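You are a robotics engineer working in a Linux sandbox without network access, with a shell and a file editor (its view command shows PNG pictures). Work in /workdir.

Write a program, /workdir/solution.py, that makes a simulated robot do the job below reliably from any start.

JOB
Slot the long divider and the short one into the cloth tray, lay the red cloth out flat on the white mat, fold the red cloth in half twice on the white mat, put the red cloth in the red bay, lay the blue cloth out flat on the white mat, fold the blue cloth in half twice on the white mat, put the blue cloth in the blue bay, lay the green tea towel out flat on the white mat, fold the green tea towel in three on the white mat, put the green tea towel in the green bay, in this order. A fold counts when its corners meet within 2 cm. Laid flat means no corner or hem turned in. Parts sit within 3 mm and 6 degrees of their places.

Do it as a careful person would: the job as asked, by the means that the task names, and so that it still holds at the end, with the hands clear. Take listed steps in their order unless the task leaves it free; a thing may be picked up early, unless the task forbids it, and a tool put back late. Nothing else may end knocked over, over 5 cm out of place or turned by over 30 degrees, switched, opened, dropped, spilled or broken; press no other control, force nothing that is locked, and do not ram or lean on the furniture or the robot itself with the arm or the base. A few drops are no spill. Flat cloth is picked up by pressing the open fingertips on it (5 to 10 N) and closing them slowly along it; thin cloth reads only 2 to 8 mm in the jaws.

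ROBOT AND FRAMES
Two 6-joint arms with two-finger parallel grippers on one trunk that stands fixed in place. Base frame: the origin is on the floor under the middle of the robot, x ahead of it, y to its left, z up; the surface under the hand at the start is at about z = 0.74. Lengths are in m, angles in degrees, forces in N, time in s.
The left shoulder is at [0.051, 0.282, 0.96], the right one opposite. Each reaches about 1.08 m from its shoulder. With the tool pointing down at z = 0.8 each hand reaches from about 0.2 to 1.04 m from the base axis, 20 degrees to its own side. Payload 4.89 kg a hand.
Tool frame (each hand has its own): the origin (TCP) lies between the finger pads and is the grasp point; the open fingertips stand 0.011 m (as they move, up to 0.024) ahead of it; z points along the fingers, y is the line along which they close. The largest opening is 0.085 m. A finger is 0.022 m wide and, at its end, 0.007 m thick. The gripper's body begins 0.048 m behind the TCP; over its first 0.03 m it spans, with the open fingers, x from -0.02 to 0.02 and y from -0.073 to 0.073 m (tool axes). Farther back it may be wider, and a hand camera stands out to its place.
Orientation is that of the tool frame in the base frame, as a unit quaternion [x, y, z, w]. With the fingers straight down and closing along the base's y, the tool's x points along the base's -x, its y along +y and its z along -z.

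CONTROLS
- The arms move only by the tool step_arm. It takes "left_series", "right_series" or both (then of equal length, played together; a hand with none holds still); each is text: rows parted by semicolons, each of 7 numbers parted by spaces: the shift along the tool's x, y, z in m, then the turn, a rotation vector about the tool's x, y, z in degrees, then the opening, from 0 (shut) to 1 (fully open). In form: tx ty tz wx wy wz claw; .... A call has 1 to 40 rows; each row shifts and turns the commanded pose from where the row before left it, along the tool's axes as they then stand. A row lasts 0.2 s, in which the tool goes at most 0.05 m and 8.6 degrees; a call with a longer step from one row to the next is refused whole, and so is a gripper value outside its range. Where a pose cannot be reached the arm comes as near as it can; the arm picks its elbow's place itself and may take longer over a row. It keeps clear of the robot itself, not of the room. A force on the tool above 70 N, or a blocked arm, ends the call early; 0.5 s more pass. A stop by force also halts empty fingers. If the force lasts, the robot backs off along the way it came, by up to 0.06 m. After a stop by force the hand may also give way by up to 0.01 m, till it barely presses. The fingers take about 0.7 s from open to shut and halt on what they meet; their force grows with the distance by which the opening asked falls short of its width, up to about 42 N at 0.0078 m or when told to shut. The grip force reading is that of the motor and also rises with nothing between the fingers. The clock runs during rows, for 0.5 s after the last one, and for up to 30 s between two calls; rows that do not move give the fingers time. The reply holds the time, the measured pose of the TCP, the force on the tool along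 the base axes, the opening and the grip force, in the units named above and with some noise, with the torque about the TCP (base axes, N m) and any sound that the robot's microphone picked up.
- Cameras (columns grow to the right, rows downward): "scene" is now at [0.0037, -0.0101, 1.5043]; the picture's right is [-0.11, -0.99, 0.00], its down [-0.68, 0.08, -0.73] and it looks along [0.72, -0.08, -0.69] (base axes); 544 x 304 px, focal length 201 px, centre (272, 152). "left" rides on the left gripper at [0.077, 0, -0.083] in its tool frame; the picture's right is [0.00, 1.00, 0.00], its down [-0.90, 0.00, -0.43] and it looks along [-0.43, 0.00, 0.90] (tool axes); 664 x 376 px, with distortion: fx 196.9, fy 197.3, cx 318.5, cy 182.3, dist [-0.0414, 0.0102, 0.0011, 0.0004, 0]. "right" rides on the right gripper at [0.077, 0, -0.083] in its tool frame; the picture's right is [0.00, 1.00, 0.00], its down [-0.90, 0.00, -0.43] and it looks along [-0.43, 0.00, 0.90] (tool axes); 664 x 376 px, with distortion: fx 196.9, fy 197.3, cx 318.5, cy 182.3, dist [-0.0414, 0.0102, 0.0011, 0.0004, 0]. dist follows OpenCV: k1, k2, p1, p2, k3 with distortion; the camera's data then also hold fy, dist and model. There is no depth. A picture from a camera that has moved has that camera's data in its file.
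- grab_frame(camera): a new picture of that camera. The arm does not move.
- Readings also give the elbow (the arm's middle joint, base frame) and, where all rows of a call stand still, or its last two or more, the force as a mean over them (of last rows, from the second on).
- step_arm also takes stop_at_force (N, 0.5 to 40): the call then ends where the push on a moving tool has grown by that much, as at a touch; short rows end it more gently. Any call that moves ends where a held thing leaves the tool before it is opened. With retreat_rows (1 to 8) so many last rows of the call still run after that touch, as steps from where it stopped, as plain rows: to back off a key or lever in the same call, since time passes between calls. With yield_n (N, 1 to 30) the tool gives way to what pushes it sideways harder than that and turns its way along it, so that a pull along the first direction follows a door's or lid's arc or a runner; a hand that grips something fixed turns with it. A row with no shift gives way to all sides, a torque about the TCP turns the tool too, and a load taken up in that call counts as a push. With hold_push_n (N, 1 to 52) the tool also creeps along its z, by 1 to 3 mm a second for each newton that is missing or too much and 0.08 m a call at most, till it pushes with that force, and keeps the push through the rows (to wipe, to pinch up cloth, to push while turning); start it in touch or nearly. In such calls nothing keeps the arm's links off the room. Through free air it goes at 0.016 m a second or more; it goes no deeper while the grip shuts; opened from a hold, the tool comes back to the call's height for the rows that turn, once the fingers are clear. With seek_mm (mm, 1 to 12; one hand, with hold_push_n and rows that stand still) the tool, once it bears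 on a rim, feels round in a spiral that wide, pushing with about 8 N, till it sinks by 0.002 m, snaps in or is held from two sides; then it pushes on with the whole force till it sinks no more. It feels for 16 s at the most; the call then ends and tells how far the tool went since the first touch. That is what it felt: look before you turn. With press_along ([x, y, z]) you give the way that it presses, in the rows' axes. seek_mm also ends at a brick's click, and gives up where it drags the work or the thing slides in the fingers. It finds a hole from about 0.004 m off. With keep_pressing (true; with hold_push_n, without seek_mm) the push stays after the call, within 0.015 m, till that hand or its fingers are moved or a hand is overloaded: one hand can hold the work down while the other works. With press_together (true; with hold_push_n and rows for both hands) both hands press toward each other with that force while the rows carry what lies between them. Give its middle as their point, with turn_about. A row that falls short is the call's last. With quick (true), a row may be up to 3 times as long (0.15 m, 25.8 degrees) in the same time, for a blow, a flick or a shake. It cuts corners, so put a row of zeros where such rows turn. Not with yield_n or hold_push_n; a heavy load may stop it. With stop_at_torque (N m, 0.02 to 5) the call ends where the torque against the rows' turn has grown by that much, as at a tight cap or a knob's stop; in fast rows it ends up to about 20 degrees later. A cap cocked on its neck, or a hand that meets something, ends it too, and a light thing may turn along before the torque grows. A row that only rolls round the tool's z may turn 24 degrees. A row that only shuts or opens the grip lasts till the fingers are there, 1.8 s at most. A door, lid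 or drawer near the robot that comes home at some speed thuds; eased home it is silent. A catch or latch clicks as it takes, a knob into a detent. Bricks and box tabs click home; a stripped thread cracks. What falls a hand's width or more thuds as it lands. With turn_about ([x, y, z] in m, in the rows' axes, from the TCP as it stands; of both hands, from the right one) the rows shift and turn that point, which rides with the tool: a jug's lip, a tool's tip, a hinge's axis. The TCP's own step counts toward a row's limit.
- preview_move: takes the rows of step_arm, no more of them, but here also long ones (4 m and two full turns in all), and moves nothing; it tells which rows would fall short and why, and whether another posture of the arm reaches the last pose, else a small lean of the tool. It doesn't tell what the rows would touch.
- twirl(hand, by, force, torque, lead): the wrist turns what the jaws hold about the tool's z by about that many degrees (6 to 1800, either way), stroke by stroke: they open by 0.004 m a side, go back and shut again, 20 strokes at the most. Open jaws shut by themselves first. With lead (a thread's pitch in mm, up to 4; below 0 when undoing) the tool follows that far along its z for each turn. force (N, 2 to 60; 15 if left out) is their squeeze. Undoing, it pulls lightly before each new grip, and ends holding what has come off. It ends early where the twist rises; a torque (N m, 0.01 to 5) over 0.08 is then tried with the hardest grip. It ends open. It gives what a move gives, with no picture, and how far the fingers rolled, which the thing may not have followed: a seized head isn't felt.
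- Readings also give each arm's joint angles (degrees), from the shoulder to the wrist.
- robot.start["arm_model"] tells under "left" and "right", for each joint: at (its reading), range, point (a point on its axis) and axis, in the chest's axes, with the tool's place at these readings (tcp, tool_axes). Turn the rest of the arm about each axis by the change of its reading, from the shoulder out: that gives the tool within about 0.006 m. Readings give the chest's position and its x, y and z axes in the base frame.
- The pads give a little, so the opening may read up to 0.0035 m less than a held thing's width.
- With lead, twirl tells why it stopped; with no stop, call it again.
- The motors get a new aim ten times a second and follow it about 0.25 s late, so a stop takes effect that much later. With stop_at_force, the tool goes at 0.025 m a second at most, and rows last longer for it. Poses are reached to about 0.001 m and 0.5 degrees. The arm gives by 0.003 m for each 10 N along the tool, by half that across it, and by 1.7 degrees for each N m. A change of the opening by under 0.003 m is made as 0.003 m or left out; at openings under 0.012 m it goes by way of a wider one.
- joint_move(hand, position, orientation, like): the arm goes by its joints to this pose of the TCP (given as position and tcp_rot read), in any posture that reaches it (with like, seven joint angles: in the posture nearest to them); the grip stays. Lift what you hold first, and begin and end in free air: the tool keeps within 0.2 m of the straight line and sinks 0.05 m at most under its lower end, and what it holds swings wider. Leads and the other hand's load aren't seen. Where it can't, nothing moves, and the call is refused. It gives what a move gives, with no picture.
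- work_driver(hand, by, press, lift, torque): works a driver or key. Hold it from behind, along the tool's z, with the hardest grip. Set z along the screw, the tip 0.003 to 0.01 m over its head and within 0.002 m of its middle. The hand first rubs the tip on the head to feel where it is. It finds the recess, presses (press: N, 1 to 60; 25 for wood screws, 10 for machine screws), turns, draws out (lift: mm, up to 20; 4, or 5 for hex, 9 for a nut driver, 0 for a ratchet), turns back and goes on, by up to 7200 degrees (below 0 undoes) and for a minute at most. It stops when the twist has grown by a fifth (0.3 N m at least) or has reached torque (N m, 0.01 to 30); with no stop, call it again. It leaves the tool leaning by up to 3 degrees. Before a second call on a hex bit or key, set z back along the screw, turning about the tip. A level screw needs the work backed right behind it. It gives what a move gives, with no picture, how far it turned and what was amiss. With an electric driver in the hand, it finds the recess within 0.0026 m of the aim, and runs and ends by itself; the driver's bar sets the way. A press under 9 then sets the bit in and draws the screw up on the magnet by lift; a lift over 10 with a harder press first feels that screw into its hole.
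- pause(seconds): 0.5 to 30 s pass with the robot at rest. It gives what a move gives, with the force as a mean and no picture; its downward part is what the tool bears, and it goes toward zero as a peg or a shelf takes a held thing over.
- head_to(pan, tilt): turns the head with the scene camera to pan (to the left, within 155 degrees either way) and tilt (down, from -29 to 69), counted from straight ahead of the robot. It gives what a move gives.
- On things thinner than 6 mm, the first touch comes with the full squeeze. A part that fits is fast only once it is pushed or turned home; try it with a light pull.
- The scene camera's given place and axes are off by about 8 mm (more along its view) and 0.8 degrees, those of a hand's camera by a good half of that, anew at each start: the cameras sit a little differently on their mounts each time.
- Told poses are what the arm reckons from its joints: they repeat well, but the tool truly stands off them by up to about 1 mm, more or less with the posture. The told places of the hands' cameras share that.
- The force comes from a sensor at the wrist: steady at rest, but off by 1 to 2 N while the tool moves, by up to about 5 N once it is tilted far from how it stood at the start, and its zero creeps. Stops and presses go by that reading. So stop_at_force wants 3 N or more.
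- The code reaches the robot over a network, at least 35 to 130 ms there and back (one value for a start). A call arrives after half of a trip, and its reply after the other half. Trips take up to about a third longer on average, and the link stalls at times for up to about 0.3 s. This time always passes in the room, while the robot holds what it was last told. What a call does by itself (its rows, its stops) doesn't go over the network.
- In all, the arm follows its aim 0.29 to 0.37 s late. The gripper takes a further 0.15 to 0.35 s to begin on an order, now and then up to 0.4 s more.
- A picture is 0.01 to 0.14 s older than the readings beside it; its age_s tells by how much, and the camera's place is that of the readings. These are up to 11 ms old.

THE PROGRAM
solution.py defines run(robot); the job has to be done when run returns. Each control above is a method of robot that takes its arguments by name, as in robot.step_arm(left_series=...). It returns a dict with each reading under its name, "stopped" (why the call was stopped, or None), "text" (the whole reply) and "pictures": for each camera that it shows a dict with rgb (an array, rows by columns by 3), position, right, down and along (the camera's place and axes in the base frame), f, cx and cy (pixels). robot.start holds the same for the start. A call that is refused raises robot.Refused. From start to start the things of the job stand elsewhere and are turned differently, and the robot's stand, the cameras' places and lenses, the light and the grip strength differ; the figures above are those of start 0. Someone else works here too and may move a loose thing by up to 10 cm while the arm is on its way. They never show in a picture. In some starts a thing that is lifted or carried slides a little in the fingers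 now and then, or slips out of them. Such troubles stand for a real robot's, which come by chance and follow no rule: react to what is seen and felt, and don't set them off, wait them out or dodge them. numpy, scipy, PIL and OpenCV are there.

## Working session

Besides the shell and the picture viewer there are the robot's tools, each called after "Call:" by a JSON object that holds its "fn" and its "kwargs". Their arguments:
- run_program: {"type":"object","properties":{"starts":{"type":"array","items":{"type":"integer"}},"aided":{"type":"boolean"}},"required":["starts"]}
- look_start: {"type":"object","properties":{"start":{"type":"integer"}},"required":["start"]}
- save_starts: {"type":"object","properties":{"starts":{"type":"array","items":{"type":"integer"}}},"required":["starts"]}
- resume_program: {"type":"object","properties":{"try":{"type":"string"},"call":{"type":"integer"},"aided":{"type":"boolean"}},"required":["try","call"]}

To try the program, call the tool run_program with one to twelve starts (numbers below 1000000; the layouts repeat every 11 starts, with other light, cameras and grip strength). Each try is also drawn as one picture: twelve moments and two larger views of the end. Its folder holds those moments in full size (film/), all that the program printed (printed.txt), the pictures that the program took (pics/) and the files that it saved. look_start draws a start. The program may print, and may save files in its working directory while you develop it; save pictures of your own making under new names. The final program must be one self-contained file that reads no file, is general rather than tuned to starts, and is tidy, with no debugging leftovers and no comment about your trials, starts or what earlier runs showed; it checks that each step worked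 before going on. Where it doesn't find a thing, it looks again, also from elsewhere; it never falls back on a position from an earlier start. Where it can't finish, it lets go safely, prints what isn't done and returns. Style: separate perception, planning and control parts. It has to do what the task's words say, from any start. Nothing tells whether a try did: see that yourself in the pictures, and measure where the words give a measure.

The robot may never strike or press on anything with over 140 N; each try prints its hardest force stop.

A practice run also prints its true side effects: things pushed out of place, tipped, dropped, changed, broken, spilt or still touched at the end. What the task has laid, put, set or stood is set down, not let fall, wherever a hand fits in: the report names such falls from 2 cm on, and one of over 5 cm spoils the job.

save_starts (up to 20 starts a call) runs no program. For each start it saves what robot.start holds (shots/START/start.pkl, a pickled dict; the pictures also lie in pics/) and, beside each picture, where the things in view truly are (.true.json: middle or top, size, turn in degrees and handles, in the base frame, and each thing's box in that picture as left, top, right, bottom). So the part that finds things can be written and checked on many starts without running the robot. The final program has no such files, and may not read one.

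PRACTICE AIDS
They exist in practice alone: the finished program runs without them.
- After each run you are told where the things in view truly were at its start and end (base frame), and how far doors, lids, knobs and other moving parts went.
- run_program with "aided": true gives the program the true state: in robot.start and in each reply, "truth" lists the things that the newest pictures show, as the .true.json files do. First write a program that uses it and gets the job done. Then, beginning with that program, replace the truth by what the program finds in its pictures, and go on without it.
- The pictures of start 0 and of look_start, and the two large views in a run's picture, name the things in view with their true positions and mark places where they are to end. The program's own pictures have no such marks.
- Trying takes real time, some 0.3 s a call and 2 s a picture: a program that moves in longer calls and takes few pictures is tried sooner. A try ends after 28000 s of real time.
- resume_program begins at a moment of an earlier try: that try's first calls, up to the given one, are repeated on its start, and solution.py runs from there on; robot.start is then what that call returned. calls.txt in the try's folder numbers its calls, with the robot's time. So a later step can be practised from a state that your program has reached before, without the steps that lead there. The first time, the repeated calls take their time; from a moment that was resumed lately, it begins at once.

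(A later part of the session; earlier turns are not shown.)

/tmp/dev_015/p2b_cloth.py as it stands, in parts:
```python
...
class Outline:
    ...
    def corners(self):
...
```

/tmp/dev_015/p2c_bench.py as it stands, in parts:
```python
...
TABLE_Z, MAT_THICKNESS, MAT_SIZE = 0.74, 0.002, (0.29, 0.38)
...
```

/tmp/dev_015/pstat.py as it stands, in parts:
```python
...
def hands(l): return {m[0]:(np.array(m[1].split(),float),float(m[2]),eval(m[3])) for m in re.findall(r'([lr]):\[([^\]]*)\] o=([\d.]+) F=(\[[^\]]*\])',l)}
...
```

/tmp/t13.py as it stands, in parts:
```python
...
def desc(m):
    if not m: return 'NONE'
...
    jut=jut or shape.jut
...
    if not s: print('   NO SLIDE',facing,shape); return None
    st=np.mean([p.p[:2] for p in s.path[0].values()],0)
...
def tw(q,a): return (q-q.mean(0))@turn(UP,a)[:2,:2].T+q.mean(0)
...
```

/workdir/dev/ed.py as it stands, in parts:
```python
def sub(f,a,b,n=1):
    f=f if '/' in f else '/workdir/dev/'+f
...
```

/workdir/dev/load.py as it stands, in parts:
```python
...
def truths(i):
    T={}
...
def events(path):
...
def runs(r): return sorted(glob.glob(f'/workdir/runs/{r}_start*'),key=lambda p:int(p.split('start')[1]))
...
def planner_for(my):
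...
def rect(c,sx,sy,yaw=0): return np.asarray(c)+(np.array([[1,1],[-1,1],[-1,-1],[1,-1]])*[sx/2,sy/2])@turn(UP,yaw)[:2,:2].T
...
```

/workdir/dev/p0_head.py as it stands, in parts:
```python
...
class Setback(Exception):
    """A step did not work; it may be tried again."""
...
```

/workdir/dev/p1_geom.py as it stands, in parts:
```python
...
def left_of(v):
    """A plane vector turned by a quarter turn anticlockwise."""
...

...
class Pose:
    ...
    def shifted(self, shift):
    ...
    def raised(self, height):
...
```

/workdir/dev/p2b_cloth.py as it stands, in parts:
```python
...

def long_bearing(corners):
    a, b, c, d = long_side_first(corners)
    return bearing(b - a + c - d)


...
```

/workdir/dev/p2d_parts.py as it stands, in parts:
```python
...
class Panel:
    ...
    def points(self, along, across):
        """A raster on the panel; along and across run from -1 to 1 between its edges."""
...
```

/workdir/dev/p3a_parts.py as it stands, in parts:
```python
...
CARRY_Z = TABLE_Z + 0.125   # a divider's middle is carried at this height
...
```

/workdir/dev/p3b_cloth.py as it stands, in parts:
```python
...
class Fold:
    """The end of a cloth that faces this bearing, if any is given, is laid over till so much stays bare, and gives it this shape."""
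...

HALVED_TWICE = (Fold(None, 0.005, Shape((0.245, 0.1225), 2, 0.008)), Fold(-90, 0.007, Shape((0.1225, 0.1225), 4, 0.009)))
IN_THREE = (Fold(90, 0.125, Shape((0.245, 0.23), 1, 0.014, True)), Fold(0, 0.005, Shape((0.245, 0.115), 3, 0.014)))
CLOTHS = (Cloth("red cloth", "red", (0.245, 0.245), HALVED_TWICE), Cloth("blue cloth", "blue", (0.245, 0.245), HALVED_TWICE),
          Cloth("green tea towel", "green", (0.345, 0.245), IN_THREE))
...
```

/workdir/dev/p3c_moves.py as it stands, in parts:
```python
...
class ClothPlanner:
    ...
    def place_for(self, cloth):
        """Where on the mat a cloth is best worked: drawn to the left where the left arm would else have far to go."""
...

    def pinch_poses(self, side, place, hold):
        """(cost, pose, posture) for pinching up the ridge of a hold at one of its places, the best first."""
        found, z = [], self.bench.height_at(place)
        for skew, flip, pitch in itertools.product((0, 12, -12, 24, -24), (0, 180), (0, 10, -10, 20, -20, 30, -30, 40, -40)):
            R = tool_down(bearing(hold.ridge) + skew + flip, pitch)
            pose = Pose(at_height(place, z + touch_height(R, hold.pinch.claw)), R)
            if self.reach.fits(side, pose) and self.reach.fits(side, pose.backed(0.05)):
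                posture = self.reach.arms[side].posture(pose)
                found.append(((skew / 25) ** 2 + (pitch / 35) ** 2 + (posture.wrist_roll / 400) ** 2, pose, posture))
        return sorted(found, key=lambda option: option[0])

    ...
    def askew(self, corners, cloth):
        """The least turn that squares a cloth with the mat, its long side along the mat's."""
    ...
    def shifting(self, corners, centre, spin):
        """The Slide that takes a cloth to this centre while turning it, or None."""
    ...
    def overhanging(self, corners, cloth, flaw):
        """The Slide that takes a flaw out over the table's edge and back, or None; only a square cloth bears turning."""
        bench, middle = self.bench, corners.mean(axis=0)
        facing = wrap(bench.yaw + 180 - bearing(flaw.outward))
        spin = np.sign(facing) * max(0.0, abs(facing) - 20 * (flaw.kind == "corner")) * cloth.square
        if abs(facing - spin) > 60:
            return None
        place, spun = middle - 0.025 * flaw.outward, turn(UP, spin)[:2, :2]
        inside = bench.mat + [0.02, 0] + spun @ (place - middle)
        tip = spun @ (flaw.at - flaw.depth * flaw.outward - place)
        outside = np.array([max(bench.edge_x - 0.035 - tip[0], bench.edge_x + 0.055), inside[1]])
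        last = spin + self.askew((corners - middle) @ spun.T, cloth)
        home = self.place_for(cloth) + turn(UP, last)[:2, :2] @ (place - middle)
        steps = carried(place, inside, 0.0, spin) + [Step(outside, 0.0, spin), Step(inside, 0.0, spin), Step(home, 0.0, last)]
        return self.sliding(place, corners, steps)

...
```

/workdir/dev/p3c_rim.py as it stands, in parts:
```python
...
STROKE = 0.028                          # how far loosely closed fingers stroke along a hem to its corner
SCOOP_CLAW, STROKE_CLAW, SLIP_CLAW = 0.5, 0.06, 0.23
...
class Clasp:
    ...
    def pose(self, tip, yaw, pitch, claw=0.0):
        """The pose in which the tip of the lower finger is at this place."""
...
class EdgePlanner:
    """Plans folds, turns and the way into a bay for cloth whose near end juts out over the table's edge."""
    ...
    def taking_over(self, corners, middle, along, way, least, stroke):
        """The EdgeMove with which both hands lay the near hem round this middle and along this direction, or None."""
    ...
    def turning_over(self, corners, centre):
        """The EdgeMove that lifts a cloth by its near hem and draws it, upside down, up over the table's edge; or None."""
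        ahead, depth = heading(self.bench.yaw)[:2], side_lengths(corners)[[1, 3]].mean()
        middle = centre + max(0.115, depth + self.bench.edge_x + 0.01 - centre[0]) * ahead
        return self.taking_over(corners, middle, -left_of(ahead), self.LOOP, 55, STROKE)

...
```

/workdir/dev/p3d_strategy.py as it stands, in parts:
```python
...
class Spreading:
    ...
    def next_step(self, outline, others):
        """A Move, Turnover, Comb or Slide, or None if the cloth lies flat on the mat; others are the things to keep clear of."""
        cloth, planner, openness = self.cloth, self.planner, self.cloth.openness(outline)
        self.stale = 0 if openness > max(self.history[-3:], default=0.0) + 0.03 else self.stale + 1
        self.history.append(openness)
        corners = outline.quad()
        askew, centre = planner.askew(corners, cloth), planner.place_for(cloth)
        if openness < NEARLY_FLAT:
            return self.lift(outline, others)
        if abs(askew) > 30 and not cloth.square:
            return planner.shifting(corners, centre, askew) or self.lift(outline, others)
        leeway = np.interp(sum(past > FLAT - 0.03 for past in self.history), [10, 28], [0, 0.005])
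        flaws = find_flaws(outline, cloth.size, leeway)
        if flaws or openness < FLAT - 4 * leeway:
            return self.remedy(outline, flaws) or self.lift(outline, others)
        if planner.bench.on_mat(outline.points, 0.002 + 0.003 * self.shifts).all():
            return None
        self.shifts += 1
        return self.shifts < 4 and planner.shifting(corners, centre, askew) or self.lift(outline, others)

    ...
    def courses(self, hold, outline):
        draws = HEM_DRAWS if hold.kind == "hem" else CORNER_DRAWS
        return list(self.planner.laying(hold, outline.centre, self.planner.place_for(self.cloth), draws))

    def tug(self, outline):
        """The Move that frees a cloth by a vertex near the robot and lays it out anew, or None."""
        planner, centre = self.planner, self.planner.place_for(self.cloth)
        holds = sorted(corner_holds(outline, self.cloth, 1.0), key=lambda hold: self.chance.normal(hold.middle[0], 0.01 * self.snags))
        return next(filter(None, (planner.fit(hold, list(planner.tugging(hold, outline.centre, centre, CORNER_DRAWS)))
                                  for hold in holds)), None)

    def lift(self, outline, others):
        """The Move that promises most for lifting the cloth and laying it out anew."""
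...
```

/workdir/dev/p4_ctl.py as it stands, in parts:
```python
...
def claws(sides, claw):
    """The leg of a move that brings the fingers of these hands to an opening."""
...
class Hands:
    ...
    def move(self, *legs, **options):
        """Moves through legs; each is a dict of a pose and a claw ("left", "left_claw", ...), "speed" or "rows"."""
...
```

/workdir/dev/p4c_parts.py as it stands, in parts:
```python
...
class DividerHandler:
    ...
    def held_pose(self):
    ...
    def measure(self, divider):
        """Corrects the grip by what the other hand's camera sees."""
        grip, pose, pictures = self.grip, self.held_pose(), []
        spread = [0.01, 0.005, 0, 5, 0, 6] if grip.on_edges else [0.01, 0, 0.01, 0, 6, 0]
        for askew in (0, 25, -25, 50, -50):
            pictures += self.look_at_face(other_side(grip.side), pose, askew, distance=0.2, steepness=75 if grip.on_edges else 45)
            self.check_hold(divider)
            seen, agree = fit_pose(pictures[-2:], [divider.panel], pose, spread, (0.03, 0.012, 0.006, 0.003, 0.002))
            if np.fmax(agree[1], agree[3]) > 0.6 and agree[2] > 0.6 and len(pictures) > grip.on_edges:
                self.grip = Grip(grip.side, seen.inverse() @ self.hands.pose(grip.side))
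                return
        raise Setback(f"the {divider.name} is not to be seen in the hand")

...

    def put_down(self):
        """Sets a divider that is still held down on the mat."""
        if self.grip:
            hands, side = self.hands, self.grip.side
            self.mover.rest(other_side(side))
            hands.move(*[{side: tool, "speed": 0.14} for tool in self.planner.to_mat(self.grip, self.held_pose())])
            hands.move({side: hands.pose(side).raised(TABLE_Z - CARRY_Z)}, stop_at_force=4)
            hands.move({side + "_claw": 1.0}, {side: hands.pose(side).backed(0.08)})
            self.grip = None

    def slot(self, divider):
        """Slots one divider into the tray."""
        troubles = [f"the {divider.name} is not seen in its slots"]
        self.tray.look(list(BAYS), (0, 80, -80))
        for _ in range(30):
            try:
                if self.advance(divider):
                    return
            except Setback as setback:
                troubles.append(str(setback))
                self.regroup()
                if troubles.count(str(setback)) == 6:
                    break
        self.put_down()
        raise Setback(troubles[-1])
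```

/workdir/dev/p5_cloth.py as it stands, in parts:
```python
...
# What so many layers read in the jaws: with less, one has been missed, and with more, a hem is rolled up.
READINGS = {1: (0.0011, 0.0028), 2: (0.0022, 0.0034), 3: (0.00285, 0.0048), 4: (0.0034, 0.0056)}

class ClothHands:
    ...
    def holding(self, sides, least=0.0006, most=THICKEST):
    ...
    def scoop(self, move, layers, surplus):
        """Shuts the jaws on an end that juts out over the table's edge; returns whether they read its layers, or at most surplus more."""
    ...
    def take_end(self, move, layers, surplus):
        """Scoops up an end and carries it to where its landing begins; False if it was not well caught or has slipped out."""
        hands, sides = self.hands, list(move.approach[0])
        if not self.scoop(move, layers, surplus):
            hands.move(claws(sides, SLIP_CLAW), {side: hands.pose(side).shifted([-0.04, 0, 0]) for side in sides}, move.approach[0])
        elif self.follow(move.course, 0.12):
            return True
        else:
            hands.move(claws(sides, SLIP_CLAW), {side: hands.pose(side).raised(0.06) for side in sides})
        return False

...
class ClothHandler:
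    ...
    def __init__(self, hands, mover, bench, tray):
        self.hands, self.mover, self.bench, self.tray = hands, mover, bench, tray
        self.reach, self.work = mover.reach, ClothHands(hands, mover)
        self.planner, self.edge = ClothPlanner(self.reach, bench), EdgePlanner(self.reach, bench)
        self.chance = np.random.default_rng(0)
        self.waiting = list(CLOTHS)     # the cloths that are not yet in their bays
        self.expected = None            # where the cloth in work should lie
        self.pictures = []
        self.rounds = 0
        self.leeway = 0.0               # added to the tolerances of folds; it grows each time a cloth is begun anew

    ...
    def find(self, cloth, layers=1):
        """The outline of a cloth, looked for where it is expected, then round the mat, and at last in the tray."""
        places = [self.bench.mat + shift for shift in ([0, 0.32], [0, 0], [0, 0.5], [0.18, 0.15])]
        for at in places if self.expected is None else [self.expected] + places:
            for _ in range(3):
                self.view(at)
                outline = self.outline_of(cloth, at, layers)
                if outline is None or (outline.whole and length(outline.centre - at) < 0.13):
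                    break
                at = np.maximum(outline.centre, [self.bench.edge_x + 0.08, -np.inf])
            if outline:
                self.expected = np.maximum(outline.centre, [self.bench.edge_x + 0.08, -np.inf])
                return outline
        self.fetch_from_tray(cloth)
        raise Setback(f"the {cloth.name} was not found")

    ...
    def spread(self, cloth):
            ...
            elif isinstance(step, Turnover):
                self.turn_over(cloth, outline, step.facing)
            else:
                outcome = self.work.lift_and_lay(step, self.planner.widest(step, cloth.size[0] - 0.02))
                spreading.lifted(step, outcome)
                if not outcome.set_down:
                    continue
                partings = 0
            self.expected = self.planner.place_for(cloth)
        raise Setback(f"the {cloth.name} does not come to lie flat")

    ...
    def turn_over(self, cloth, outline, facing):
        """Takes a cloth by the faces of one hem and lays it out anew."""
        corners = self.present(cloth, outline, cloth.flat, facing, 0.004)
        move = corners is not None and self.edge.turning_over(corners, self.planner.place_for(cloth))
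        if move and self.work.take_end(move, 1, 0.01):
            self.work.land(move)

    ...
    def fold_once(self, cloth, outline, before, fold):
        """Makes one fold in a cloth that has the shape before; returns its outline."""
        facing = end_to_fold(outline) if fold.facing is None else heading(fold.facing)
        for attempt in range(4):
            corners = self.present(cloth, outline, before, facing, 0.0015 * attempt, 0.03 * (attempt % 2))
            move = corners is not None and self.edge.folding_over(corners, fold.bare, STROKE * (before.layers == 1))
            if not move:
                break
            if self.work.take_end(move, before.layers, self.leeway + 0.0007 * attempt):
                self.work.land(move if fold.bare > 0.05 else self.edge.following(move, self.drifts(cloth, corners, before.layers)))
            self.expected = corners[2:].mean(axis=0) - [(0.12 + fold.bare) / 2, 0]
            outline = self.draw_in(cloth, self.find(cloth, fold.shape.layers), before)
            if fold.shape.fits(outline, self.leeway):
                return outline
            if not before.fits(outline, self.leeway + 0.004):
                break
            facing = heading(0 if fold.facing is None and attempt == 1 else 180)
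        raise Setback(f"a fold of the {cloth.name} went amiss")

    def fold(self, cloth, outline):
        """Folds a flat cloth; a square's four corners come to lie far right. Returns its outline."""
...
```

```bash
cd /workdir; ls -t /tmp/t*.py | head -8; for f in $(ls -t /tmp/t*.py | head -4); do echo "== $f"; cat $f; done; cat dev/load.py; cat dev/ed.py
```

```text
/tmp/t76.py
/tmp/t75.py
/tmp/t74.py
/tmp/t73.py
/tmp/t72.py
/tmp/t71.py
/tmp/t70.py
/tmp/t63.py
== /tmp/t76.py
import sys
exec(open('/workdir/dev/load.py').read())
mm=lambda v:np.round(np.asarray(v)*1000).astype(int).tolist()
rows=[]
for r in sys.argv[1:]:
  for path in runs(r):
    E=events(path)
    for i,e in enumerate(E):
        if e['ev']=='scoop' and e['layers']==1 and e.get('stage','').startswith('fold'):
            v=[x for x in E[:i] if x['ev']=='view'][-1]; a=[x for x in E[i:] if x['ev']=='view']
            if not a: continue
            a=a[0]; c0=own(v); P=v['points']; lo,hi=P[:,1].min(),P[:,1].max(); near=P[P[:,0]<0.60]
            f=(near[:,1]-lo)/(hi-lo); jut=0.572-near[:,0]; prof=[jut[abs(f-k)<0.03].max() if (abs(f-k)<0.03).any() else -0.03 for k in np.linspace(0.92,0.08,9)]
            ni=np.argsort(c0[:,0])[:2]; ni=ni[np.argsort(-c0[ni,1])]; c1=own(a)
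            if e['colour']!='green':
                fi=np.argsort(c0[:,0])[2:]; fi=fi[np.argsort(-c0[fi,1])]; d=c1[ni]-c1[fi]; res=mm(np.linalg.norm(d[:,:2],axis=1))
            else:
                far=a['points'][:,0].max(); res=mm(far-c1[ni,0]-(0.125 if e['stage']=='fold1' else 0.005))
            rows.append((min(prof[1:-1]),f"{path[-12:]:12s} {e['colour'][0]} {e['stage']} {'ok  ' if e['ok'] else 'MISS'} res {res} held {e['held']} prof {mm(prof)} z {mm(c0[ni,2]-0.742)}"))
rows.sort()
for w,s in rows[:24]: print(s)
print(len(rows),'... others bad:')
for w,s in rows[24:]:
    if 'MISS' in s or max(map(abs,eval(s.split('res ')[1].split(' held')[0])))>15: print(s)
== /tmp/t75.py
exec(open('/workdir/dev/load.py').read())
F=sorted(glob.glob('/workdir/runs/052_start147/g01[0-3]*_right.png'))[:12]; P=[shot(f) for f in F]; D=DIVIDERS[0]
def hand(p): return Pose(np.array(p.state['left_position']),Rotation.from_quat(p.state['left_tcp_rot']).as_matrix())
t=P[0].truth['long divider']; best=None
for s in(45,-45):
  for y in(0,180):
    g=Pose(np.array(t['centre']),turn(UP,t['yaw']+y)@turn([1,0,0],s)); seen,ag=fit_pose(P[:2],[D.panel],g,[0.01,0.005,0,5,0,6],(0.03,0.012,0.006,0.003,0.002)); print(s,y,ag,seen.p,seen.R[:,2])
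    if seen.R[2,2]>0 and (best is None or np.nansum(ag)>best[0]): best=(np.nansum(ag),seen)
grip=hand(P[0]).inverse()@best[1]
for k in range(2,11):
    g=hand(P[k])@grip; seen,ag=fit_pose(P[k:k+2],[D.panel],g,[0.01,0.005,0,5,0,6],(0.03,0.012,0.006,0.003,0.002)); print(F[k][-16:],ag,(g.inverse()@seen).p,round(g.angle_to(seen),1),seen.p-P[k].truth['long divider']['centre'])
== /tmp/t74.py
exec(open('/workdir/dev/load.py').read())
ims=[]
for f in sorted(glob.glob('/workdir/runs/052_start147/g01[0-2]*_right.png'))[:6]:
    p=shot(f); print(f[-16:],{k:v for k,v in p.truth.get('long divider',{}).items() if k in('centre','yaw','size','quat','tilt')}); ims.append(cv2.imread(f))
cv2.imwrite('/workdir/v/a.png',tile(ims,2))
== /tmp/t73.py
import pickle,numpy as np
A,B,names=pickle.load(open('/tmp/ab.pkl','rb'))
keep=[i for i,n in enumerate(names) if n[-4:] not in('135r','139r','140b')]
f=lambda X:1000*np.linalg.norm(X[:,:,None,:2]-X[:,None,:,:2],axis=3).max((1,2))
for d in(0,2,3,4,5,6,8):
  for e in(0,2,4):
    out=[]
    for X in A,B:
        X=X[keep].copy(); X[:,2:,0]-=d/1000; X[:,1:3,1]-=e/1000; m=f(X); out.append(f'mean {m.mean():.1f} top {np.sort(m)[-4:].round(0)}')
    print(d,e,out)
import sys, os, pickle, json, glob
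PARTS=sorted(glob.glob('/workdir/dev/p[0-9]*.py'))
for f in PARTS: exec(compile(open(f).read(),f,'exec'))
np.set_printoptions(precision=3,suppress=True,linewidth=200)
def start(i): return pickle.load(open(f'/workdir/shots/{i}/start.pkl','rb'))
def shot(path,mount=True):
    path=path.rsplit('.',1)[0]
    d=pickle.load(open(path+'.pkl','rb')); d['cam']['rgb']=cv2.imread(path+'.png')[...,::-1].copy()
    p=Picture(d['cam'],Pose(*d['mount']) if mount and d.get('mount') is not None else None); p.truth={t['name']:t for t in d['truth'] or []}; p.state=d['state']; p.name=path
    return p
def tile(ims,cols):
    H=max(i.shape[0] for i in ims);W=max(i.shape[1] for i in ims)
    ims=[cv2.copyMakeBorder(i,0,H-i.shape[0]+2,0,W-i.shape[1]+2,0) for i in ims]
    while len(ims)%cols: ims.append(ims[0]*0)
    return np.vstack([np.hstack(ims[r:r+cols]) for r in range(0,len(ims),cols)])
def truths(i):
    T={}
    for f in glob.glob(f'/workdir/shots/{i}/pics/*.true.json'):
        d=json.load(open(f)); d=d if isinstance(d,list) else d.get('things',d)
        for t in d: T[t['name']]=t
    return T
def reach_of(i):
    st=start(i); r=Reach({h:ArmModel(st['arm_model'][h],np.array(st['chest position'])) for h in SIDES}); r.wall_y=truths(i)['white mat']['top'][1]-0.56; return r
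def events(path):
    out=[]
    if not os.path.exists(path+'/events.pkl'): return out
    with open(path+'/events.pkl','rb') as f:
        try:
            while True:
                e=pickle.load(f); e['T']={t['name']:t for t in e['truth'] or []}; out.append(e)
        except EOFError: pass
    return out
NAMES={'red':'red cloth','blue':'blue cloth','green':'green tea towel'}
def own(e,c=None): return np.array(e['T'][NAMES[c or e['colour']]]['own_corners'])
def opn(e,c=None): return e['T'][NAMES[c or e['colour']]]['lies_open']
def topz(e,c=None): return e['T'][NAMES[c or e['colour']]]['top_z']
def runs(r): return sorted(glob.glob(f'/workdir/runs/{r}_start*'),key=lambda p:int(p.split('start')[1]))
def dataset(*names):
    D=sum((pickle.load(open(f'/workdir/sets/{n}.pkl','rb')) for n in names),[])
    for d in D:
        g=Grid(d['centre'],0.3,0.001); d['o']=Outline(np.unpackbits(d['mask']).reshape(600,600)>0,g,d['whole'])
        d['C']=next(c for c in CLOTHS if c.colour==d['colour'])
    return D
def planner_for(my):
    r=reach_of(0); r.wall_y=my-0.56; return ClothPlanner(r,Bench(np.array([0.74,my]),0.0,np.array([0.29,0.38]),0.742,0.572))
def rect(c,sx,sy,yaw=0): return np.asarray(c)+(np.array([[1,1],[-1,1],[-1,-1],[1,-1]])*[sx/2,sy/2])@turn(UP,yaw)[:2,:2].T
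def outline_of(poly):
    g=Grid(poly.mean(0),0.3,0.001); m=np.zeros((600,600),np.uint8); cv2.fillPoly(m,[np.round(g.to_pixels(poly)).astype(np.int32)],1); return Outline(m>0,g,True)
def sub(f,a,b,n=1):
    f=f if '/' in f else '/workdir/dev/'+f
    s=open(f).read(); assert s.count(a)>=1,(f,a); assert n==0 or s.count(a)==1,('many',f,a); open(f,'w').write(s.replace(a,b))
```

```bash
cd /workdir; grep -l "DONE green" runs/*/log.txt | sed 's/.*runs.//; s/.log.txt//' | awk -F_start '{printf "%s(L%d) ", $0, $2%11}'; echo; grep -h "RES L3" runs/*_start{9,20,31,119,130}/log.txt | cut -c1-120 | head; cat > /tmp/t77.py <<'E'
exec(open('/workdir/dev/load.py').read())
for r in('044','048','052'):
  for path in runs(r):
    for e in events(path):
        if e['ev']=='scoop' and e['layers']>1 and not e['ok']: print(path[-12:],e['n'],e['colour'],e['layers'],e['held'],e.get('stage'))
E
python3 /tmp/t77.py; cat /tmp/t13.py
```

```text
038_start110(L0) 038_start112(L2) 038_start113(L3) 038_start115(L5) 038_start117(L7) 038_start118(L8) 038_start120(L10) 038_start123(L2) 040_start113(L3) 040_start114(L4) 040_start117(L7) 040_start118(L8) 040_start119(L9) 040_start121(L0) 041_start0(L0) 041_start10(L10) 041_start2(L2) 041_start3(L3) 041_start5(L5) 041_start7(L7) 041_start8(L8) 052_start132(L0) 052_start134(L2) 052_start135(L3) 052_start136(L4) 052_start137(L5) 052_start139(L7) 052_start140(L8) 052_start142(L10) 
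  RES L3 green 703 max2 0 max3 0  [5 4 z1] [5 12 z1] [5 -1 z13] [17 3 z0] box [339, 245]
  RES L3 green 711 max2 0 max3 0  [1 6 z-1] [11 11 z1] [5 1 z13] [18 1 z-1] box [337, 245]
  RES L3 green 769 max2 0 max3 0  [3 -0 z1] [5 12 z8] [0 2 z1] [1 -0 z11] box [342, 243]
  RES L3 green 778 max2 109 max3 110  [6 3 z11] [6 9 z19] [7 -1 z1] [-1 19 z8] box [252, 116]
  RES L3 green 787 max2 110 max3 111  [6 2 z12] [1 9 z-4] [21 -1 z-20] [-2 19 z9] box [248, 116]
  RES L3 green 996 max2 0 max3 0  [3 -4 z5] [9 10 z1] [2 6 z12] [2 9 z2] box [338, 244]
  RES L3 green 1040 max2 0 max3 0  [2 -3 z5] [6 5 z0] [2 13 z15] [5 9 z2] box [340, 241]
  RES L3 green 1049 max2 0 max3 0  [6 -1 z4] [4 -1 z-1] [13 -4 z15] [2 19 z7] box [249, 134]
/048_start30 350 blue 4 [3.1] stow
/048_start35 275 blue 2 [1.6, 7.6] smooth2
052_start135 249 red 2 [2.8, 2.0] fold2
052_start136 267 red 2 [7.6, 2.3] fold2
052_start136 290 red 2 [7.6, 2.3] fold2
052_start140 482 blue 4 [9.7] stow
052_start152 466 red 4 [9.9] stow
052_start152 495 red 4 [11.2] stow
exec(open('/workdir/dev/load.py').read())
import time
def pb(R): return f"{np.degrees(np.arctan2(-R[2,2],R[0,2])):.0f}/{np.degrees(np.arcsin(R[1,2])):.0f}"
def desc(m):
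    if not m: return 'NONE'
    return ' '.join(f"{s[0]}:{pb(m.scoop[-1][s].R)}→{pb(m.landing[-1][s].R)}" for s in m.scoop[0])
def sspin(s):
    ps=[next(iter(q.values())) for q in s.path]; return sum(wrap(bearing(b.R[:,0])-bearing(a.R[:,0])) for a,b in zip(ps,ps[1:]))
def pres(P,q,facing,shape,jut=None,B=0):
    jut=jut or shape.jut
    q=facing_first(q,heading(facing)); s=P.presenting(q,shape,jut,B)
    if not s: print('   NO SLIDE',facing,shape); return None
    st=np.mean([p.p[:2] for p in s.path[0].values()],0)
    return near_side_first((q-st)@turn(UP,sspin(s))[:2,:2].T+s.end)
def tw(q,a): return (q-q.mean(0))@turn(UP,a)[:2,:2].T+q.mean(0)
for my in (-0.03,-0.08,-0.18,-0.28,-0.38):
    P=planner_for(my); E=EdgePlanner(P.reach,P.bench); C,G=CLOTHS[0],CLOTHS[2]; c=P.place_for(C); t=time.time(); print('my',my)
    print('  sq turns',[pres(P,rect(c,.245,.245),f,C.flat) is not None for f in (0,90,-90)])
    q=pres(P,rect(c,.245,.245),180,C.flat); print('  f1',[desc(E.folding_over(tw(q,a),.004,STROKE)) for a in (0,4,-4)]); t0=time.time()
    print('  over',[desc(E.turning_over(tw(q,a),c)) for a in (0,4,-4)],round((time.time()-t0)/3,1))
    g=P.place_for(G); qt=pres(P,rect(g,.245,.345),180,G.flat); print('  over towel',qt is not None and [desc(E.turning_over(tw(qt,a),g)) for a in (0,3,-3)])
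    q=pres(P,rect(q.mean(0)+[.06,0],.1225,.245),-90,C.folds[0].shape); print('  f2',[desc(E.folding_over(tw(q,a),.004,STROKE)) for a in (0,5,-5)])
    T=Pose(np.array([0.77,my-0.37,0.744]),np.eye(3))
    q4=pres(P,rect(q.mean(0)+[.06,0],.1225,.1225,0),0,C.folded,0.03)
    print('  ',[desc(E.into_bay(q4,0.025,T@Pose(at_height(BAYS[col],0),np.eye(3)),{0:0.008,-90:0.008})) for col in ('red','blue')])
    print('  towel turn',[pres(P,rect(g+d,.245,.345,a),f,G.flat) is not None for f in (90,-90) for d,a in (([0,0],0),([.015,-.015],0),([.01,-.01],5),([-.01,.01],-5))],
       'back',[P.shifting(q,g,P.askew(q,G)) is not None for q in (rect(g+d,.345,.245,a) for d,a in (([0,0],3),([0,0],-3),([.02,0],20),([0,0],-20)))])
    q=pres(P,rect(g,.245,.345),90,G.flat)
    if q is None: continue
    print('  over short',[desc(E.turning_over(tw(q,a),g)) for a in (0,3,-3)],'beyond',[pres(P,rect(g,.345,.245),180,G.flat,None,.03) is not None,pres(P,rect(g,.23,.245),180,G.folds[0].shape,None,.03) is not None,pres(P,rect(g,.245,.1225),180,C.folds[0].shape,None,.03) is not None])
    print('  t1',q.mean(0),[desc(E.folding_over(tw(q,a),.121,STROKE)) for a in (0,3,-3)])
    q=pres(P,rect(q.mean(0)+[.057,0],.23,.245),0,G.folds[0].shape); print('  t2',q.mean(0),[desc(E.folding_over(tw(q,a),.005,STROKE)) for a in (0,3,-3)])
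    q=pres(P,rect(q.mean(0)+[.057,0],.115,.245),-90,G.folded,0.03)
    print('  bay',q.mean(0),desc(E.into_bay(q,0,T@Pose(at_height(BAYS['green'],0),np.eye(3)),{90:0.065,-90:0.022})),round(time.time()-t,1),'s')
```

```bash
cd /workdir; cat > /tmp/t78.py <<'E'
exec(open('/tmp/t13.py').read().split('for my in')[0])
for my in (-0.18,-0.38):
  P=planner_for(my); E=EdgePlanner(P.reach,P.bench); G=CLOTHS[2]
  for left in ((0,) if my>-0.3 else (0,0.04,0.08,0.11)):
    g=P.place_for(G)+[0,left]
    qt=pres(P,rect(g,.245,.345),180,G.flat); print(my,left,'over long',qt is not None and [desc(E.turning_over(tw(qt,a),g)) for a in (0,)])
    q=pres(P,rect(g,.245,.345),90,G.flat)
    if q is None: continue
    ahead=np.array([1.,0])
    for short in(0,0.02,0.04,0.08):
        m=g+(0.345+0.582-g[0]-short)*ahead
        print('    short',short,q.mean(0),desc(E.taking_over(q,m,-left_of(ahead),E.LOOP,55,STROKE)))
E
python3 /tmp/t78.py; for s in 141 152; do grep -A400 "DONE blue" runs/052_start$s/log.txt | grep -E "^  (VIEW|PLAN (lift|over|shift|comb|overhang)|SCOOP|SETB|PRESENTED)" | cut -c1-110 | head -0; awk '/DONE blue/{f=1} f' runs/052_start$s/log.txt | grep -E "^  (VIEW|PLAN (lift|over|shift|comb|overhang)|SCOOP|SETB)" | awk '{ if($1=="VIEW") printf "%s ",$4; else printf "[%s %s %s] ",$2,$3,($2=="lift"?$5:"")}'; echo; done
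```

```text
-0.18 0 over long ['l:10/-30→110/-30 r:25/-15→115/-15']
    short 0 [ 0.726 -0.138] l:10/-20→81/-16 r:25/-4→100/1
    short 0.02 [ 0.726 -0.138] l:11/-35→88/-30 r:25/-5→105/1
    short 0.04 [ 0.726 -0.138] l:11/-35→93/-30 r:25/-5→105/1
    short 0.08 [ 0.726 -0.138] l:11/-36→103/-29 r:25/-6→115/3
-0.38 0 over long ['l:10/-45→90/-45 r:30/-45→125/-45']
    short 0 [ 0.726 -0.338] NONE
    short 0.02 [ 0.726 -0.338] NONE
    short 0.04 [ 0.726 -0.338] NONE
    short 0.08 [ 0.726 -0.338] l:11/-36→74/-32 r:27/-36→118/-27
-0.38 0.04 over long ['l:10/-45→100/-45 r:25/-45→120/-45']
    short 0 [ 0.726 -0.331] NONE
    short 0.02 [ 0.726 -0.331] NONE
    short 0.04 [ 0.726 -0.331] l:10/-45→75/-45 r:30/-30→110/-30
    short 0.08 [ 0.726 -0.331] l:10/-45→90/-45 r:30/-30→120/-30
-0.38 0.08 over long ['l:10/-45→105/-45 r:20/-45→120/-45']
    short 0 [ 0.726 -0.29 ] l:10/-30→65/-30 r:25/-30→100/-30
    short 0.02 [ 0.726 -0.29 ] l:10/-45→75/-45 r:25/-30→105/-30
    short 0.04 [ 0.726 -0.29 ] l:10/-45→85/-45 r:25/-30→110/-30
    short 0.08 [ 0.726 -0.29 ] l:10/-45→100/-45 r:25/-30→115/-30
-0.38 0.11 over long ['l:10/-45→110/-45 r:15/-45→120/-45']
    short 0 [ 0.726 -0.261] l:10/-45→75/-45 r:30/-15→100/-15
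    short 0.02 [ 0.726 -0.261] l:10/-45→85/-45 r:20/-30→100/-30
    short 0.04 [ 0.726 -0.261] l:10/-45→90/-45 r:20/-30→105/-30
    short 0.08 [ 0.726 -0.261] l:10/-45→105/-45 r:20/-30→115/-30
0.21 [lift c d-90] 0.36 [lift h d0] 0.52 [lift h d25] 0.45 [lift h d-180] 0.79 [comb 54 ] 0.78 [lift h d-180] 0.85 [over 173 ] 0.72 0.72 [lift h d0] 0.60 [lift c d90] 0.50 [lift h d25] 0.54 [lift c d-90] 0.40 [lift c d90] 0.47 [lift c d-90] 0.43 [lift c d90] 0.45 [lift c d-90] 0.37 [lift c d-90] 0.30 [lift c d90] 0.33 [lift c d-90] 0.32 [lift c d90] 0.46 [lift h d25] 0.63 [lift h d25] 0.61 [lift h d0] 0.61 [lift htop d25] 0.66 [lift h d0] 0.82 [lift h d25] 0.87 
0.22 [lift c d-90] 0.47 [lift h d25] 0.51 [lift h d0] 0.47 [lift c d-90] 0.28 [lift c d90] 0.36 [lift h d0] 0.41 [lift h d25] 0.34 [lift c d-90] 0.24 [lift c d-90] 0.33 [lift c d90] 0.43 [lift h d180] 0.49 [lift h d25] 0.67 [lift h d25] 0.61 [lift h d180] 0.82 [overhang -1 ] 0.90 [over -86 ] 0.90 [over -86 ] 0.90 [comb 110 ] 0.92 [lift h d180] 0.89 [over 180 ] 0.85 [1 [2.0, ] 0.94 [over 85 ] 0.94 [overhang 4 ] 0.93 [over 89 ] 0.91 0.91 0.90 [lift htop d25] 0.91 [shift -89 ] 0.93 [over 92 ] 0.91 0.91 [shift -89 ] 0.92 [lift hdeep d180] 0.82 
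```

```bash
cd /workdir; python3 - <<'E'
exec(open('/workdir/dev/load.py').read())
for i in range(11):
    T=truths(i); my=T['white mat']['top'][1]
    print(i,round(my,2),[(n,np.round(np.array(t.get('centre',t.get('top')))-[0,my,0],3).tolist(),t['size'],t.get('yaw')) for n,t in T.items() if 'stand' in n or 'rack' in n or 'holder' in n])
print(list(T))
E
```

```text
0 -0.08 [('divider stand', [0.958, 0.29, 0.751], [0.15, 0.07, 0.022], -85.0)]
1 -0.13 [('divider stand', [0.999, 0.24, 0.751], [0.15, 0.07, 0.022], -82.0)]
2 -0.18 [('divider stand', [1.011, 0.212, 0.751], [0.15, 0.07, 0.022], -63.0)]
3 -0.08 []
4 -0.03 []
5 -0.08 [('divider stand', [0.962, 0.239, 0.751], [0.15, 0.07, 0.022], -92.0)]
6 -0.28 [('divider stand', [0.959, 0.284, 0.751], [0.15, 0.07, 0.022], -97.0)]
7 -0.08 []
8 -0.03 []
9 -0.38 []
10 -0.08 []
['long divider', 'short divider', 'red cloth', 'white mat', 'red bay', 'blue cloth', 'blue bay', 'green tea towel', 'green bay']
```

```bash
cd /workdir; python3 - <<'E'
exec(open('/workdir/dev/load.py').read())
for s in (132,134,135,136,137,139,140,141,142):
    for f in sorted(glob.glob(f'/workdir/runs/052_start{s}/g*.pkl')):
        T={t['name']:t for t in pickle.load(open(f,'rb'))['truth'] or []}
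        if 'divider stand' in T:
            t=T['divider stand']; my=[-.08,-.13,-.18,-.08,-.03,-.08,-.28,-.08,-.03,-.38,-.08][s%11]
            c=rect(np.array(t['centre'][:2])-[0,my],.15,.07,t['yaw']); print(s%11,np.round(c,3).tolist()); break
E
```

```text
0 [[0.999, 0.218], [0.986, 0.368], [0.917, 0.362], [0.93, 0.212]]
2 [[1.076, 0.161], [1.008, 0.295], [0.946, 0.263], [1.014, 0.129]]
3 [[1.052, 0.212], [0.989, 0.348], [0.926, 0.318], [0.989, 0.182]]
4 [[1.089, 0.132], [1.135, 0.275], [1.069, 0.296], [1.023, 0.153]]
5 [[0.994, 0.163], [1.0, 0.313], [0.93, 0.315], [0.924, 0.165]]
7 [[0.984, 0.206], [0.99, 0.356], [0.92, 0.358], [0.914, 0.208]]
8 [[0.99, 0.235], [0.99, 0.385], [0.92, 0.385], [0.92, 0.235]]
9 [[1.003, 0.2], [0.98, 0.349], [0.911, 0.338], [0.934, 0.189]]
10 [[0.983, 0.212], [0.991, 0.362], [0.921, 0.366], [0.913, 0.216]]
```

```bash
cd /workdir; python3 - <<'E'
exec(open('/workdir/dev/ed.py').read())
# 1 dividers
sub('p4c_parts.py','''            if np.fmax(agree[1], agree[3]) > 0.6 and agree[2] > 0.6 and len(pictures) > grip.on_edges:''',
'''            if np.nanmax([agree[1], agree[3], agree[0] if grip.on_edges else 0.0]) > 0.6 and agree[2] > 0.6 and len(pictures) > grip.on_edges:''')
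sub('p4c_parts.py','''            hands.move({side: hands.pose(side).raised(TABLE_Z - CARRY_Z)}, stop_at_force=4)
''','''            hands.move({side: hands.pose(side).raised(TABLE_Z - CARRY_Z)}, stop_at_force=4)
            self.last_seen[divider.name] = self.held_pose().p
''')
sub('p4c_parts.py','''    def put_down(self):''','''    def put_down(self, divider):''')
sub('p4c_parts.py','''        """Slots one divider into the tray."""''','''        """Slots one divider into the tray; where the same trouble comes again and again, it is set down and taken anew."""''')
sub('p4c_parts.py','''                if troubles.count(str(setback)) == 6:
                    break
        self.put_down()
''','''                if troubles.count(str(setback)) == 8:
                    break
                if troubles.count(str(setback)) % 3 == 0:
                    self.put_down(divider)
        self.put_down(divider)
''')
# 2 hem check
sub('p2b_cloth.py','''def long_bearing(corners):''','''def least_jut(outline, corners, edge_x):
    """How far a cloth's near hem stands out over the table's edge where it does so least, as where it is rolled under."""
    x, y = outline.points.T
    return edge_x - max(x[abs(y - mark) < 0.007].min(initial=edge_x) for mark in np.interp(np.linspace(0.18, 0.82, 7), [0, 1], corners[:2, 1]))


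def long_bearing(corners):''')
sub('p5_cloth.py','''            if self.work.take_end(move, before.layers, self.leeway + 0.0007 * attempt):
''','''            rolled = fold.facing is None and attempt < 3 and least_jut(self.outline, corners, self.bench.edge_x) < 0.0105
            if not rolled and self.work.take_end(move, before.layers, self.leeway + 0.0007 * max(attempt - 1, 0)):
''')
sub('p5_cloth.py','''READINGS = {1: (0.0011, 0.0028),''','''READINGS = {1: (0.0011, 0.0023),''')
sub('p5_cloth.py','''        self.pictures = []
        self.rounds = 0''','''        self.outline = None             # its outline when it was last found
        self.pictures = []
        self.rounds = 0''')
sub('p5_cloth.py','''                self.expected = np.maximum(outline.centre, [self.bench.edge_x + 0.08, -np.inf])
                return outline''','''                self.outline, self.expected = outline, np.maximum(outline.centre, [self.bench.edge_x + 0.08, -np.inf])
                return outline''')
# 3 thin reading
sub('p5_cloth.py','''        if not self.scoop(move, layers, surplus):
            hands.move(claws(sides, SLIP_CLAW), {side: hands.pose(side).shifted([-0.04, 0, 0]) for side in sides}, move.approach[0])
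''','''        if not self.scoop(move, layers, surplus):
            thin = layers > 1 and any(self.holding([side], most=READINGS[layers][0]) for side in sides)
            hands.move(claws(sides, SLIP_CLAW), {side: hands.pose(side).shifted([-0.04, 0, 0]) for side in sides}, move.approach[0])
            if thin and surplus < 0.003:
                raise Setback("a layer of the cloth falls short of its end")
''')
# 4 biases
sub('p3b_cloth.py','Fold(None, 0.005, Shape','Fold(None, 0.002, Shape')
sub('p3b_cloth.py','Fold(-90, 0.007, Shape','Fold(-90, 0.002, Shape')
sub('p3b_cloth.py','Fold(90, 0.125, Shape','Fold(90, 0.121, Shape')
sub('p3b_cloth.py','Fold(0, 0.005, Shape','Fold(0, 0.0, Shape')
# 5 spreading place
sub('p3c_moves.py','''    def pinch_poses(self, side, place, hold):''','''    def spreading_place(self, cloth):
        """Where a cloth lies till it is flat: a long one lies yet farther left where the mat is hard to reach for the left arm."""
        return self.place_for(cloth) + [0, np.clip(-0.3 - self.bench.mat[1], 0, 0.07) * (not cloth.square)]

    def pinch_poses(self, side, place, hold):''')
sub('p3c_moves.py','home = self.place_for(cloth) +','home = self.spreading_place(cloth) +')
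sub('p3d_strategy.py','''        askew, centre = planner.askew(corners, cloth), planner.place_for(cloth)
''','''        askew = planner.askew(corners, cloth)
''')
sub('p3d_strategy.py','''            return planner.shifting(corners, centre, askew) or self.lift(outline, others)
        leeway''','''            return planner.shifting(corners, planner.spreading_place(cloth), askew) or self.lift(outline, others)
        leeway''')
sub('p3d_strategy.py','planner.shifting(corners, centre, askew) or','planner.shifting(corners, planner.place_for(cloth), askew) or')
sub('p3d_strategy.py','outline.centre, self.planner.place_for(self.cloth), draws','outline.centre, self.planner.spreading_place(self.cloth), draws')
sub('p3d_strategy.py','self.planner, self.planner.place_for(self.cloth)','self.planner, self.planner.spreading_place(self.cloth)')
sub('p5_cloth.py','self.edge.turning_over(corners, self.planner.place_for(cloth))','self.edge.turning_over(corners, self.planner.spreading_place(cloth))')
sub('p5_cloth.py','            self.expected = self.planner.place_for(cloth)','            self.expected = self.planner.spreading_place(cloth)')
sub('p3c_rim.py','''        middle = centre + max(0.115, depth + self.bench.edge_x + 0.01 - centre[0]) * ahead
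''','''        clear_of_stand = 0.04 * (centre[1] > self.bench.mat[1] + 0.06)
        middle = centre + max(0.115, depth + self.bench.edge_x + 0.01 - centre[0] - clear_of_stand) * ahead
''')
E
grep -n "agree" dev/p2d_parts.py dev/p2c_bench.py dev/p2_cam.py | head -20; python3 - <<'E'
exec(open('/workdir/dev/load.py').read())
for my in(-0.03,-0.18,-0.28,-0.38):
    P=planner_for(my); print(my,[ (P.place_for(c)[1]-my).round(3) for c in CLOTHS],[(P.spreading_place(c)[1]-my).round(3) for c in CLOTHS])
E
```

```text
dev/p2d_parts.py:99:    the share of its places in view that agree, which is nan where no picture shows it.
dev/p2d_parts.py:131:    agree = np.zeros(len(edges))
dev/p2d_parts.py:133:        agree[sighting[0]] += (abs(misses(sighting, x)) < 0.9 * searches[-1]).sum()
dev/p2d_parts.py:134:    return moved(x), np.where(shown > 2, agree / np.maximum(shown, 1), np.nan)
dev/p2d_parts.py:171:    pose, agree = fit_pose(pictures, [label(c) for c in colours], Pose(at_height(place, z), turn(UP, yaw)),
dev/p2d_parts.py:173:    return Pose(at_height(pose.p, z), turn(UP, bearing(pose.R[:, 0]))) if (agree > 0.6).sum() > 1.5 * len(colours) else None
dev/p2d_parts.py:178:    seen, agree = fit_pose([picture], [label(c) for c in BAYS], tray, [0.005, 0.005, 0, 0, 0, 2], (0.004, 0.002))
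dev/p2d_parts.py:179:    return (agree > 0.6).sum() >= 4 and length(seen.p - tray.p) < 0.003 and seen.angle_to(tray) < 1.2
dev/p2d_parts.py:212:        pose, agree = fit_pose(pictures, [divider.panel], guess, spread, (0.012, 0.006, 0.003, 0.0025))
dev/p2d_parts.py:213:        top, foot, ends = np.nan_to_num([agree[0], agree[2], np.fmin(agree[1], agree[3])])
dev/p2d_parts.py:218:        fits.append((top + foot + np.nansum(agree[1::2]) + sure, pose, sure))
-0.03 [np.float64(0.0), np.float64(0.0), np.float64(0.0)] [np.float64(0.0), np.float64(0.0), np.float64(0.0)]
-0.18 [np.float64(0.03), np.float64(0.03), np.float64(0.01)] [np.float64(0.03), np.float64(0.03), np.float64(0.01)]
-0.28 [np.float64(0.06), np.float64(0.06), np.float64(0.01)] [np.float64(0.06), np.float64(0.06), np.float64(0.01)]
-0.38 [np.float64(0.06), np.float64(0.06), np.float64(0.01)] [np.float64(0.06), np.float64(0.06), np.float64(0.08)]
```

```bash
cd /workdir; python3 - <<'E'
exec(open('/workdir/dev/ed.py').read())
sub('p4c_parts.py','np.nanmax([agree[1], agree[3], agree[0] if grip.on_edges else 0.0]) > 0.6','(agree[[1, 3, 0] if grip.on_edges else [1, 3]] > 0.6).any()')
E
for f in runs/052_start*/log.txt runs/041_start*/log.txt; do if grep -q "RES bay green" $f; then echo $f; grep -E "RES (L3|bay) green" $f | tail -3 | cut -c7-140; fi; done; cat > /tmp/t79.py <<'E'
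exec(open('/workdir/dev/load.py').read())
import collections
D=collections.defaultdict(list)
for r in('041','044','048','052'):
  for path in runs(r):
    for e in events(path):
        if e['ev']=='scoop' and e['layers']==1 and e.get('stage','').startswith('fold'): D[e['colour']=='green',e['stage']].append(max(e['held']))
for k,v in D.items(): print(k,sorted(collections.Counter(v).items()))
E
python3 /tmp/t79.py
```

```text
runs/052_start132/log.txt
L3 green 725 sides [238, 106, 244, 84]  [13 4 z23] [1 8 z7] [7 1 z13] [18 5 z16] box [250, 114]
L3 green 733 sides [238, 105, 245, 85]  [14 10 z23] [4 7 z-8] [3 -0 z-1] [14 11 z15] box [256, 113]
bay green 748 sides [241, 106, 241, 85]  [16 9 z26] [8 13 z9] [9 4 z15] [21 18 z26] box [263, 122]
runs/052_start134/log.txt
L3 green 786 sides [244, 105, 245, 96]  [2 1 z9] [5 4 z12] [6 1 z10] [18 3 z16] box [249, 116]
L3 green 794 sides [243, 105, 241, 97]  [7 2 z9] [5 4 z-7] [5 2 z-14] [11 6 z15] box [250, 115]
bay green 809 sides [245, 106, 244, 100]  [8 2 z9] [7 9 z9] [5 3 z10] [10 9 z12] box [256, 117]
runs/052_start135/log.txt
L3 green 564 sides [230, 91, 247, 102]  [6 9 z20] [16 13 z6] [17 -2 z3] [15 7 z3] box [252, 123]
L3 green 572 sides [232, 90, 246, 102]  [1 10 z5] [18 13 z6] [14 -0 z3] [18 9 z-5] box [254, 121]
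bay green 587 sides [236, 77, 247, 106]  [7 13 z22] [27 8 z8] [24 2 z5] [14 8 z5] box [256, 127]
runs/052_start136/log.txt
L3 green 613 sides [244, 105, 241, 104]  [7 1 z10] [9 5 z11] [0 3 z7] [3 6 z12] box [250, 114]
L3 green 621 sides [240, 105, 241, 102]  [8 1 z-14] [7 9 z11] [2 5 z6] [4 4 z-8] box [250, 114]
bay green 636 sides [234, 77, 241, 102]  [14 5 z8] [27 19 z11] [21 0 z13] [8 17 z21] box [258, 123]
runs/052_start137/log.txt
L3 green 534 sides [245, 103, 241, 86]  [26 -1 z15] [6 10 z4] [11 2 z11] [8 11 z10] box [254, 120]
L3 green 542 sides [243, 101, 243, 87]  [20 2 z15] [6 9 z-6] [10 -0 z7] [10 11 z11] box [254, 117]
bay green 557 sides [244, 104, 244, 66]  [30 7 z17] [6 6 z11] [9 6 z17] [22 6 z8] box [256, 118]
runs/052_start139/log.txt
L3 green 677 sides [244, 103, 245, 109]  [0 2 z10] [4 3 z13] [7 -2 z4] [4 7 z10] box [250, 114]
L3 green 685 sides [243, 101, 243, 109]  [0 5 z10] [3 3 z-6] [11 -1 z-13] [6 9 z10] box [251, 115]
bay green 700 sides [244, 106, 244, 102]  [1 5 z11] [4 6 z17] [6 0 z8] [13 11 z15] box [255, 116]
runs/052_start140/log.txt
L3 green 709 sides [236, 105, 242, 93]  [15 8 z19] [5 4 z11] [4 4 z12] [6 2 z10] box [248, 114]
L3 green 718 sides [237, 105, 244, 94]  [12 12 z18] [7 4 z3] [2 3 z-4] [8 6 z10] box [253, 114]
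bay green 733 sides [238, 109, 244, 86]  [11 11 z14] [10 7 z15] [1 11 z13] [24 2 z3] box [256, 120]
runs/052_start142/log.txt
L3 green 754 sides [237, 103, 244, 96]  [7 4 z14] [7 11 z18] [10 -1 z7] [16 8 z16] box [252, 119]
L3 green 763 sides [241, 102, 240, 97]  [6 9 z14] [7 2 z8] [10 0 z-12] [17 12 z15] box [252, 119]
bay green 778 sides [237, 104, 244, 97]  [14 4 z15] [7 16 z16] [12 3 z8] [11 10 z10] box [257, 122]
runs/041_start0/log.txt
L3 green 149 sides [225, 104, 227, 105]  [6 2 z13] [12 20 z2] [-2 4 z7] [3 16 z9] box [247, 113]
L3 green 158 sides [220, 104, 224, 106]  [5 5 z11] [10 26 z-1] [1 8 z-15] [2 19 z9] box [251, 113]
bay green 172 sides [220, 103, 241, 85]  [13 7 z12] [16 31 z4] [5 10 z9] [23 7 z6] box [258, 121]
runs/041_start10/log.txt
L3 green 176 sides [241, 94, 223, 86]  [18 6 z12] [13 4 z9] [10 5 z18] [16 24 z2] box [251, 117]
L3 green 184 sides [242, 98, 223, 86]  [17 2 z1] [12 8 z9] [9 6 z15] [18 23 z-2] box [252, 119]
bay green 198 sides [242, 92, 223, 90]  [13 5 z16] [15 8 z8] [13 9 z18] [19 23 z4] box [255, 120]
runs/041_start2/log.txt
L3 green 186 sides [241, 91, 226, 94]  [9 1 z12] [22 6 z8] [8 10 z5] [19 12 z3] box [248, 121]
L3 green 194 sides [237, 91, 220, 93]  [9 3 z-11] [21 8 z9] [8 12 z5] [19 16 z-12] box [248, 120]
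bay green 208 sides [242, 82, 217, 92]  [10 11 z7] [30 2 z11] [11 16 z6] [19 20 z5] box [254, 121]
runs/041_start3/log.txt
L3 green 214 sides [232, 104, 222, 91]  [0 12 z10] [5 6 z17] [6 4 z11] [24 25 z16] box [250, 114]
L3 green 222 sides [235, 104, 220, 91]  [0 16 z10] [5 1 z-7] [5 2 z-13] [23 31 z16] box [252, 114]
bay green 236 sides [238, 109, 223, 85]  [14 4 z6] [3 16 z16] [11 4 z14] [27 31 z18] box [258, 121]
runs/041_start5/log.txt
L3 green 286 sides [232, 94, 239, 101]  [10 -2 z12] [15 15 z2] [10 3 z12] [7 4 z7] box [245, 118]
L3 green 295 sides [225, 93, 237, 100]  [4 4 z10] [15 17 z-9] [9 2 z-10] [13 7 z7] box [246, 116]
bay green 309 sides [229, 93, 242, 88]  [8 8 z10] [18 16 z5] [9 7 z11] [25 5 z10] box [253, 120]
runs/041_start7/log.txt
L3 green 282 sides [222, 103, 242, 105]  [4 27 z11] [5 3 z13] [5 2 z16] [7 7 z13] box [251, 114]
L3 green 290 sides [222, 103, 243, 105]  [3 31 z11] [6 3 z6] [1 2 z3] [4 10 z13] box [256, 110]
bay green 304 sides [243, 108, 244, 88]  [10 5 z14] [8 7 z13] [1 11 z17] [19 2 z9] box [255, 117]
runs/041_start8/log.txt
L3 green 213 sides [231, 91, 230, 86]  [16 6 z16] [23 14 z8] [2 2 z11] [14 20 z15] box [251, 115]
L3 green 221 sides [233, 91, 233, 86]  [14 2 z8] [20 19 z8] [3 6 z10] [13 15 z4] box [254, 113]
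bay green 235 sides [230, 87, 232, 99]  [6 4 z17] [26 24 z12] [5 4 z14] [11 21 z12] box [257, 115]
(False, 'fold1') [(0.0, 2), (1.4, 1), (1.5, 8), (1.6, 5), (1.7, 5), (1.9, 4), (2.0, 12), (2.1, 6), (2.3, 1), (2.4, 1), (3.6, 1), (4.3, 1), (5.9, 1), (6.1, 1), (8.7, 1), (10.4, 1)]
(True, 'fold1') [(1.5, 2), (1.9, 1), (2.0, 3), (2.1, 2)]
(True, 'fold2') [(1.5, 1), (1.6, 1), (1.9, 1), (2.0, 4), (2.1, 1), (8.4, 1)]
```

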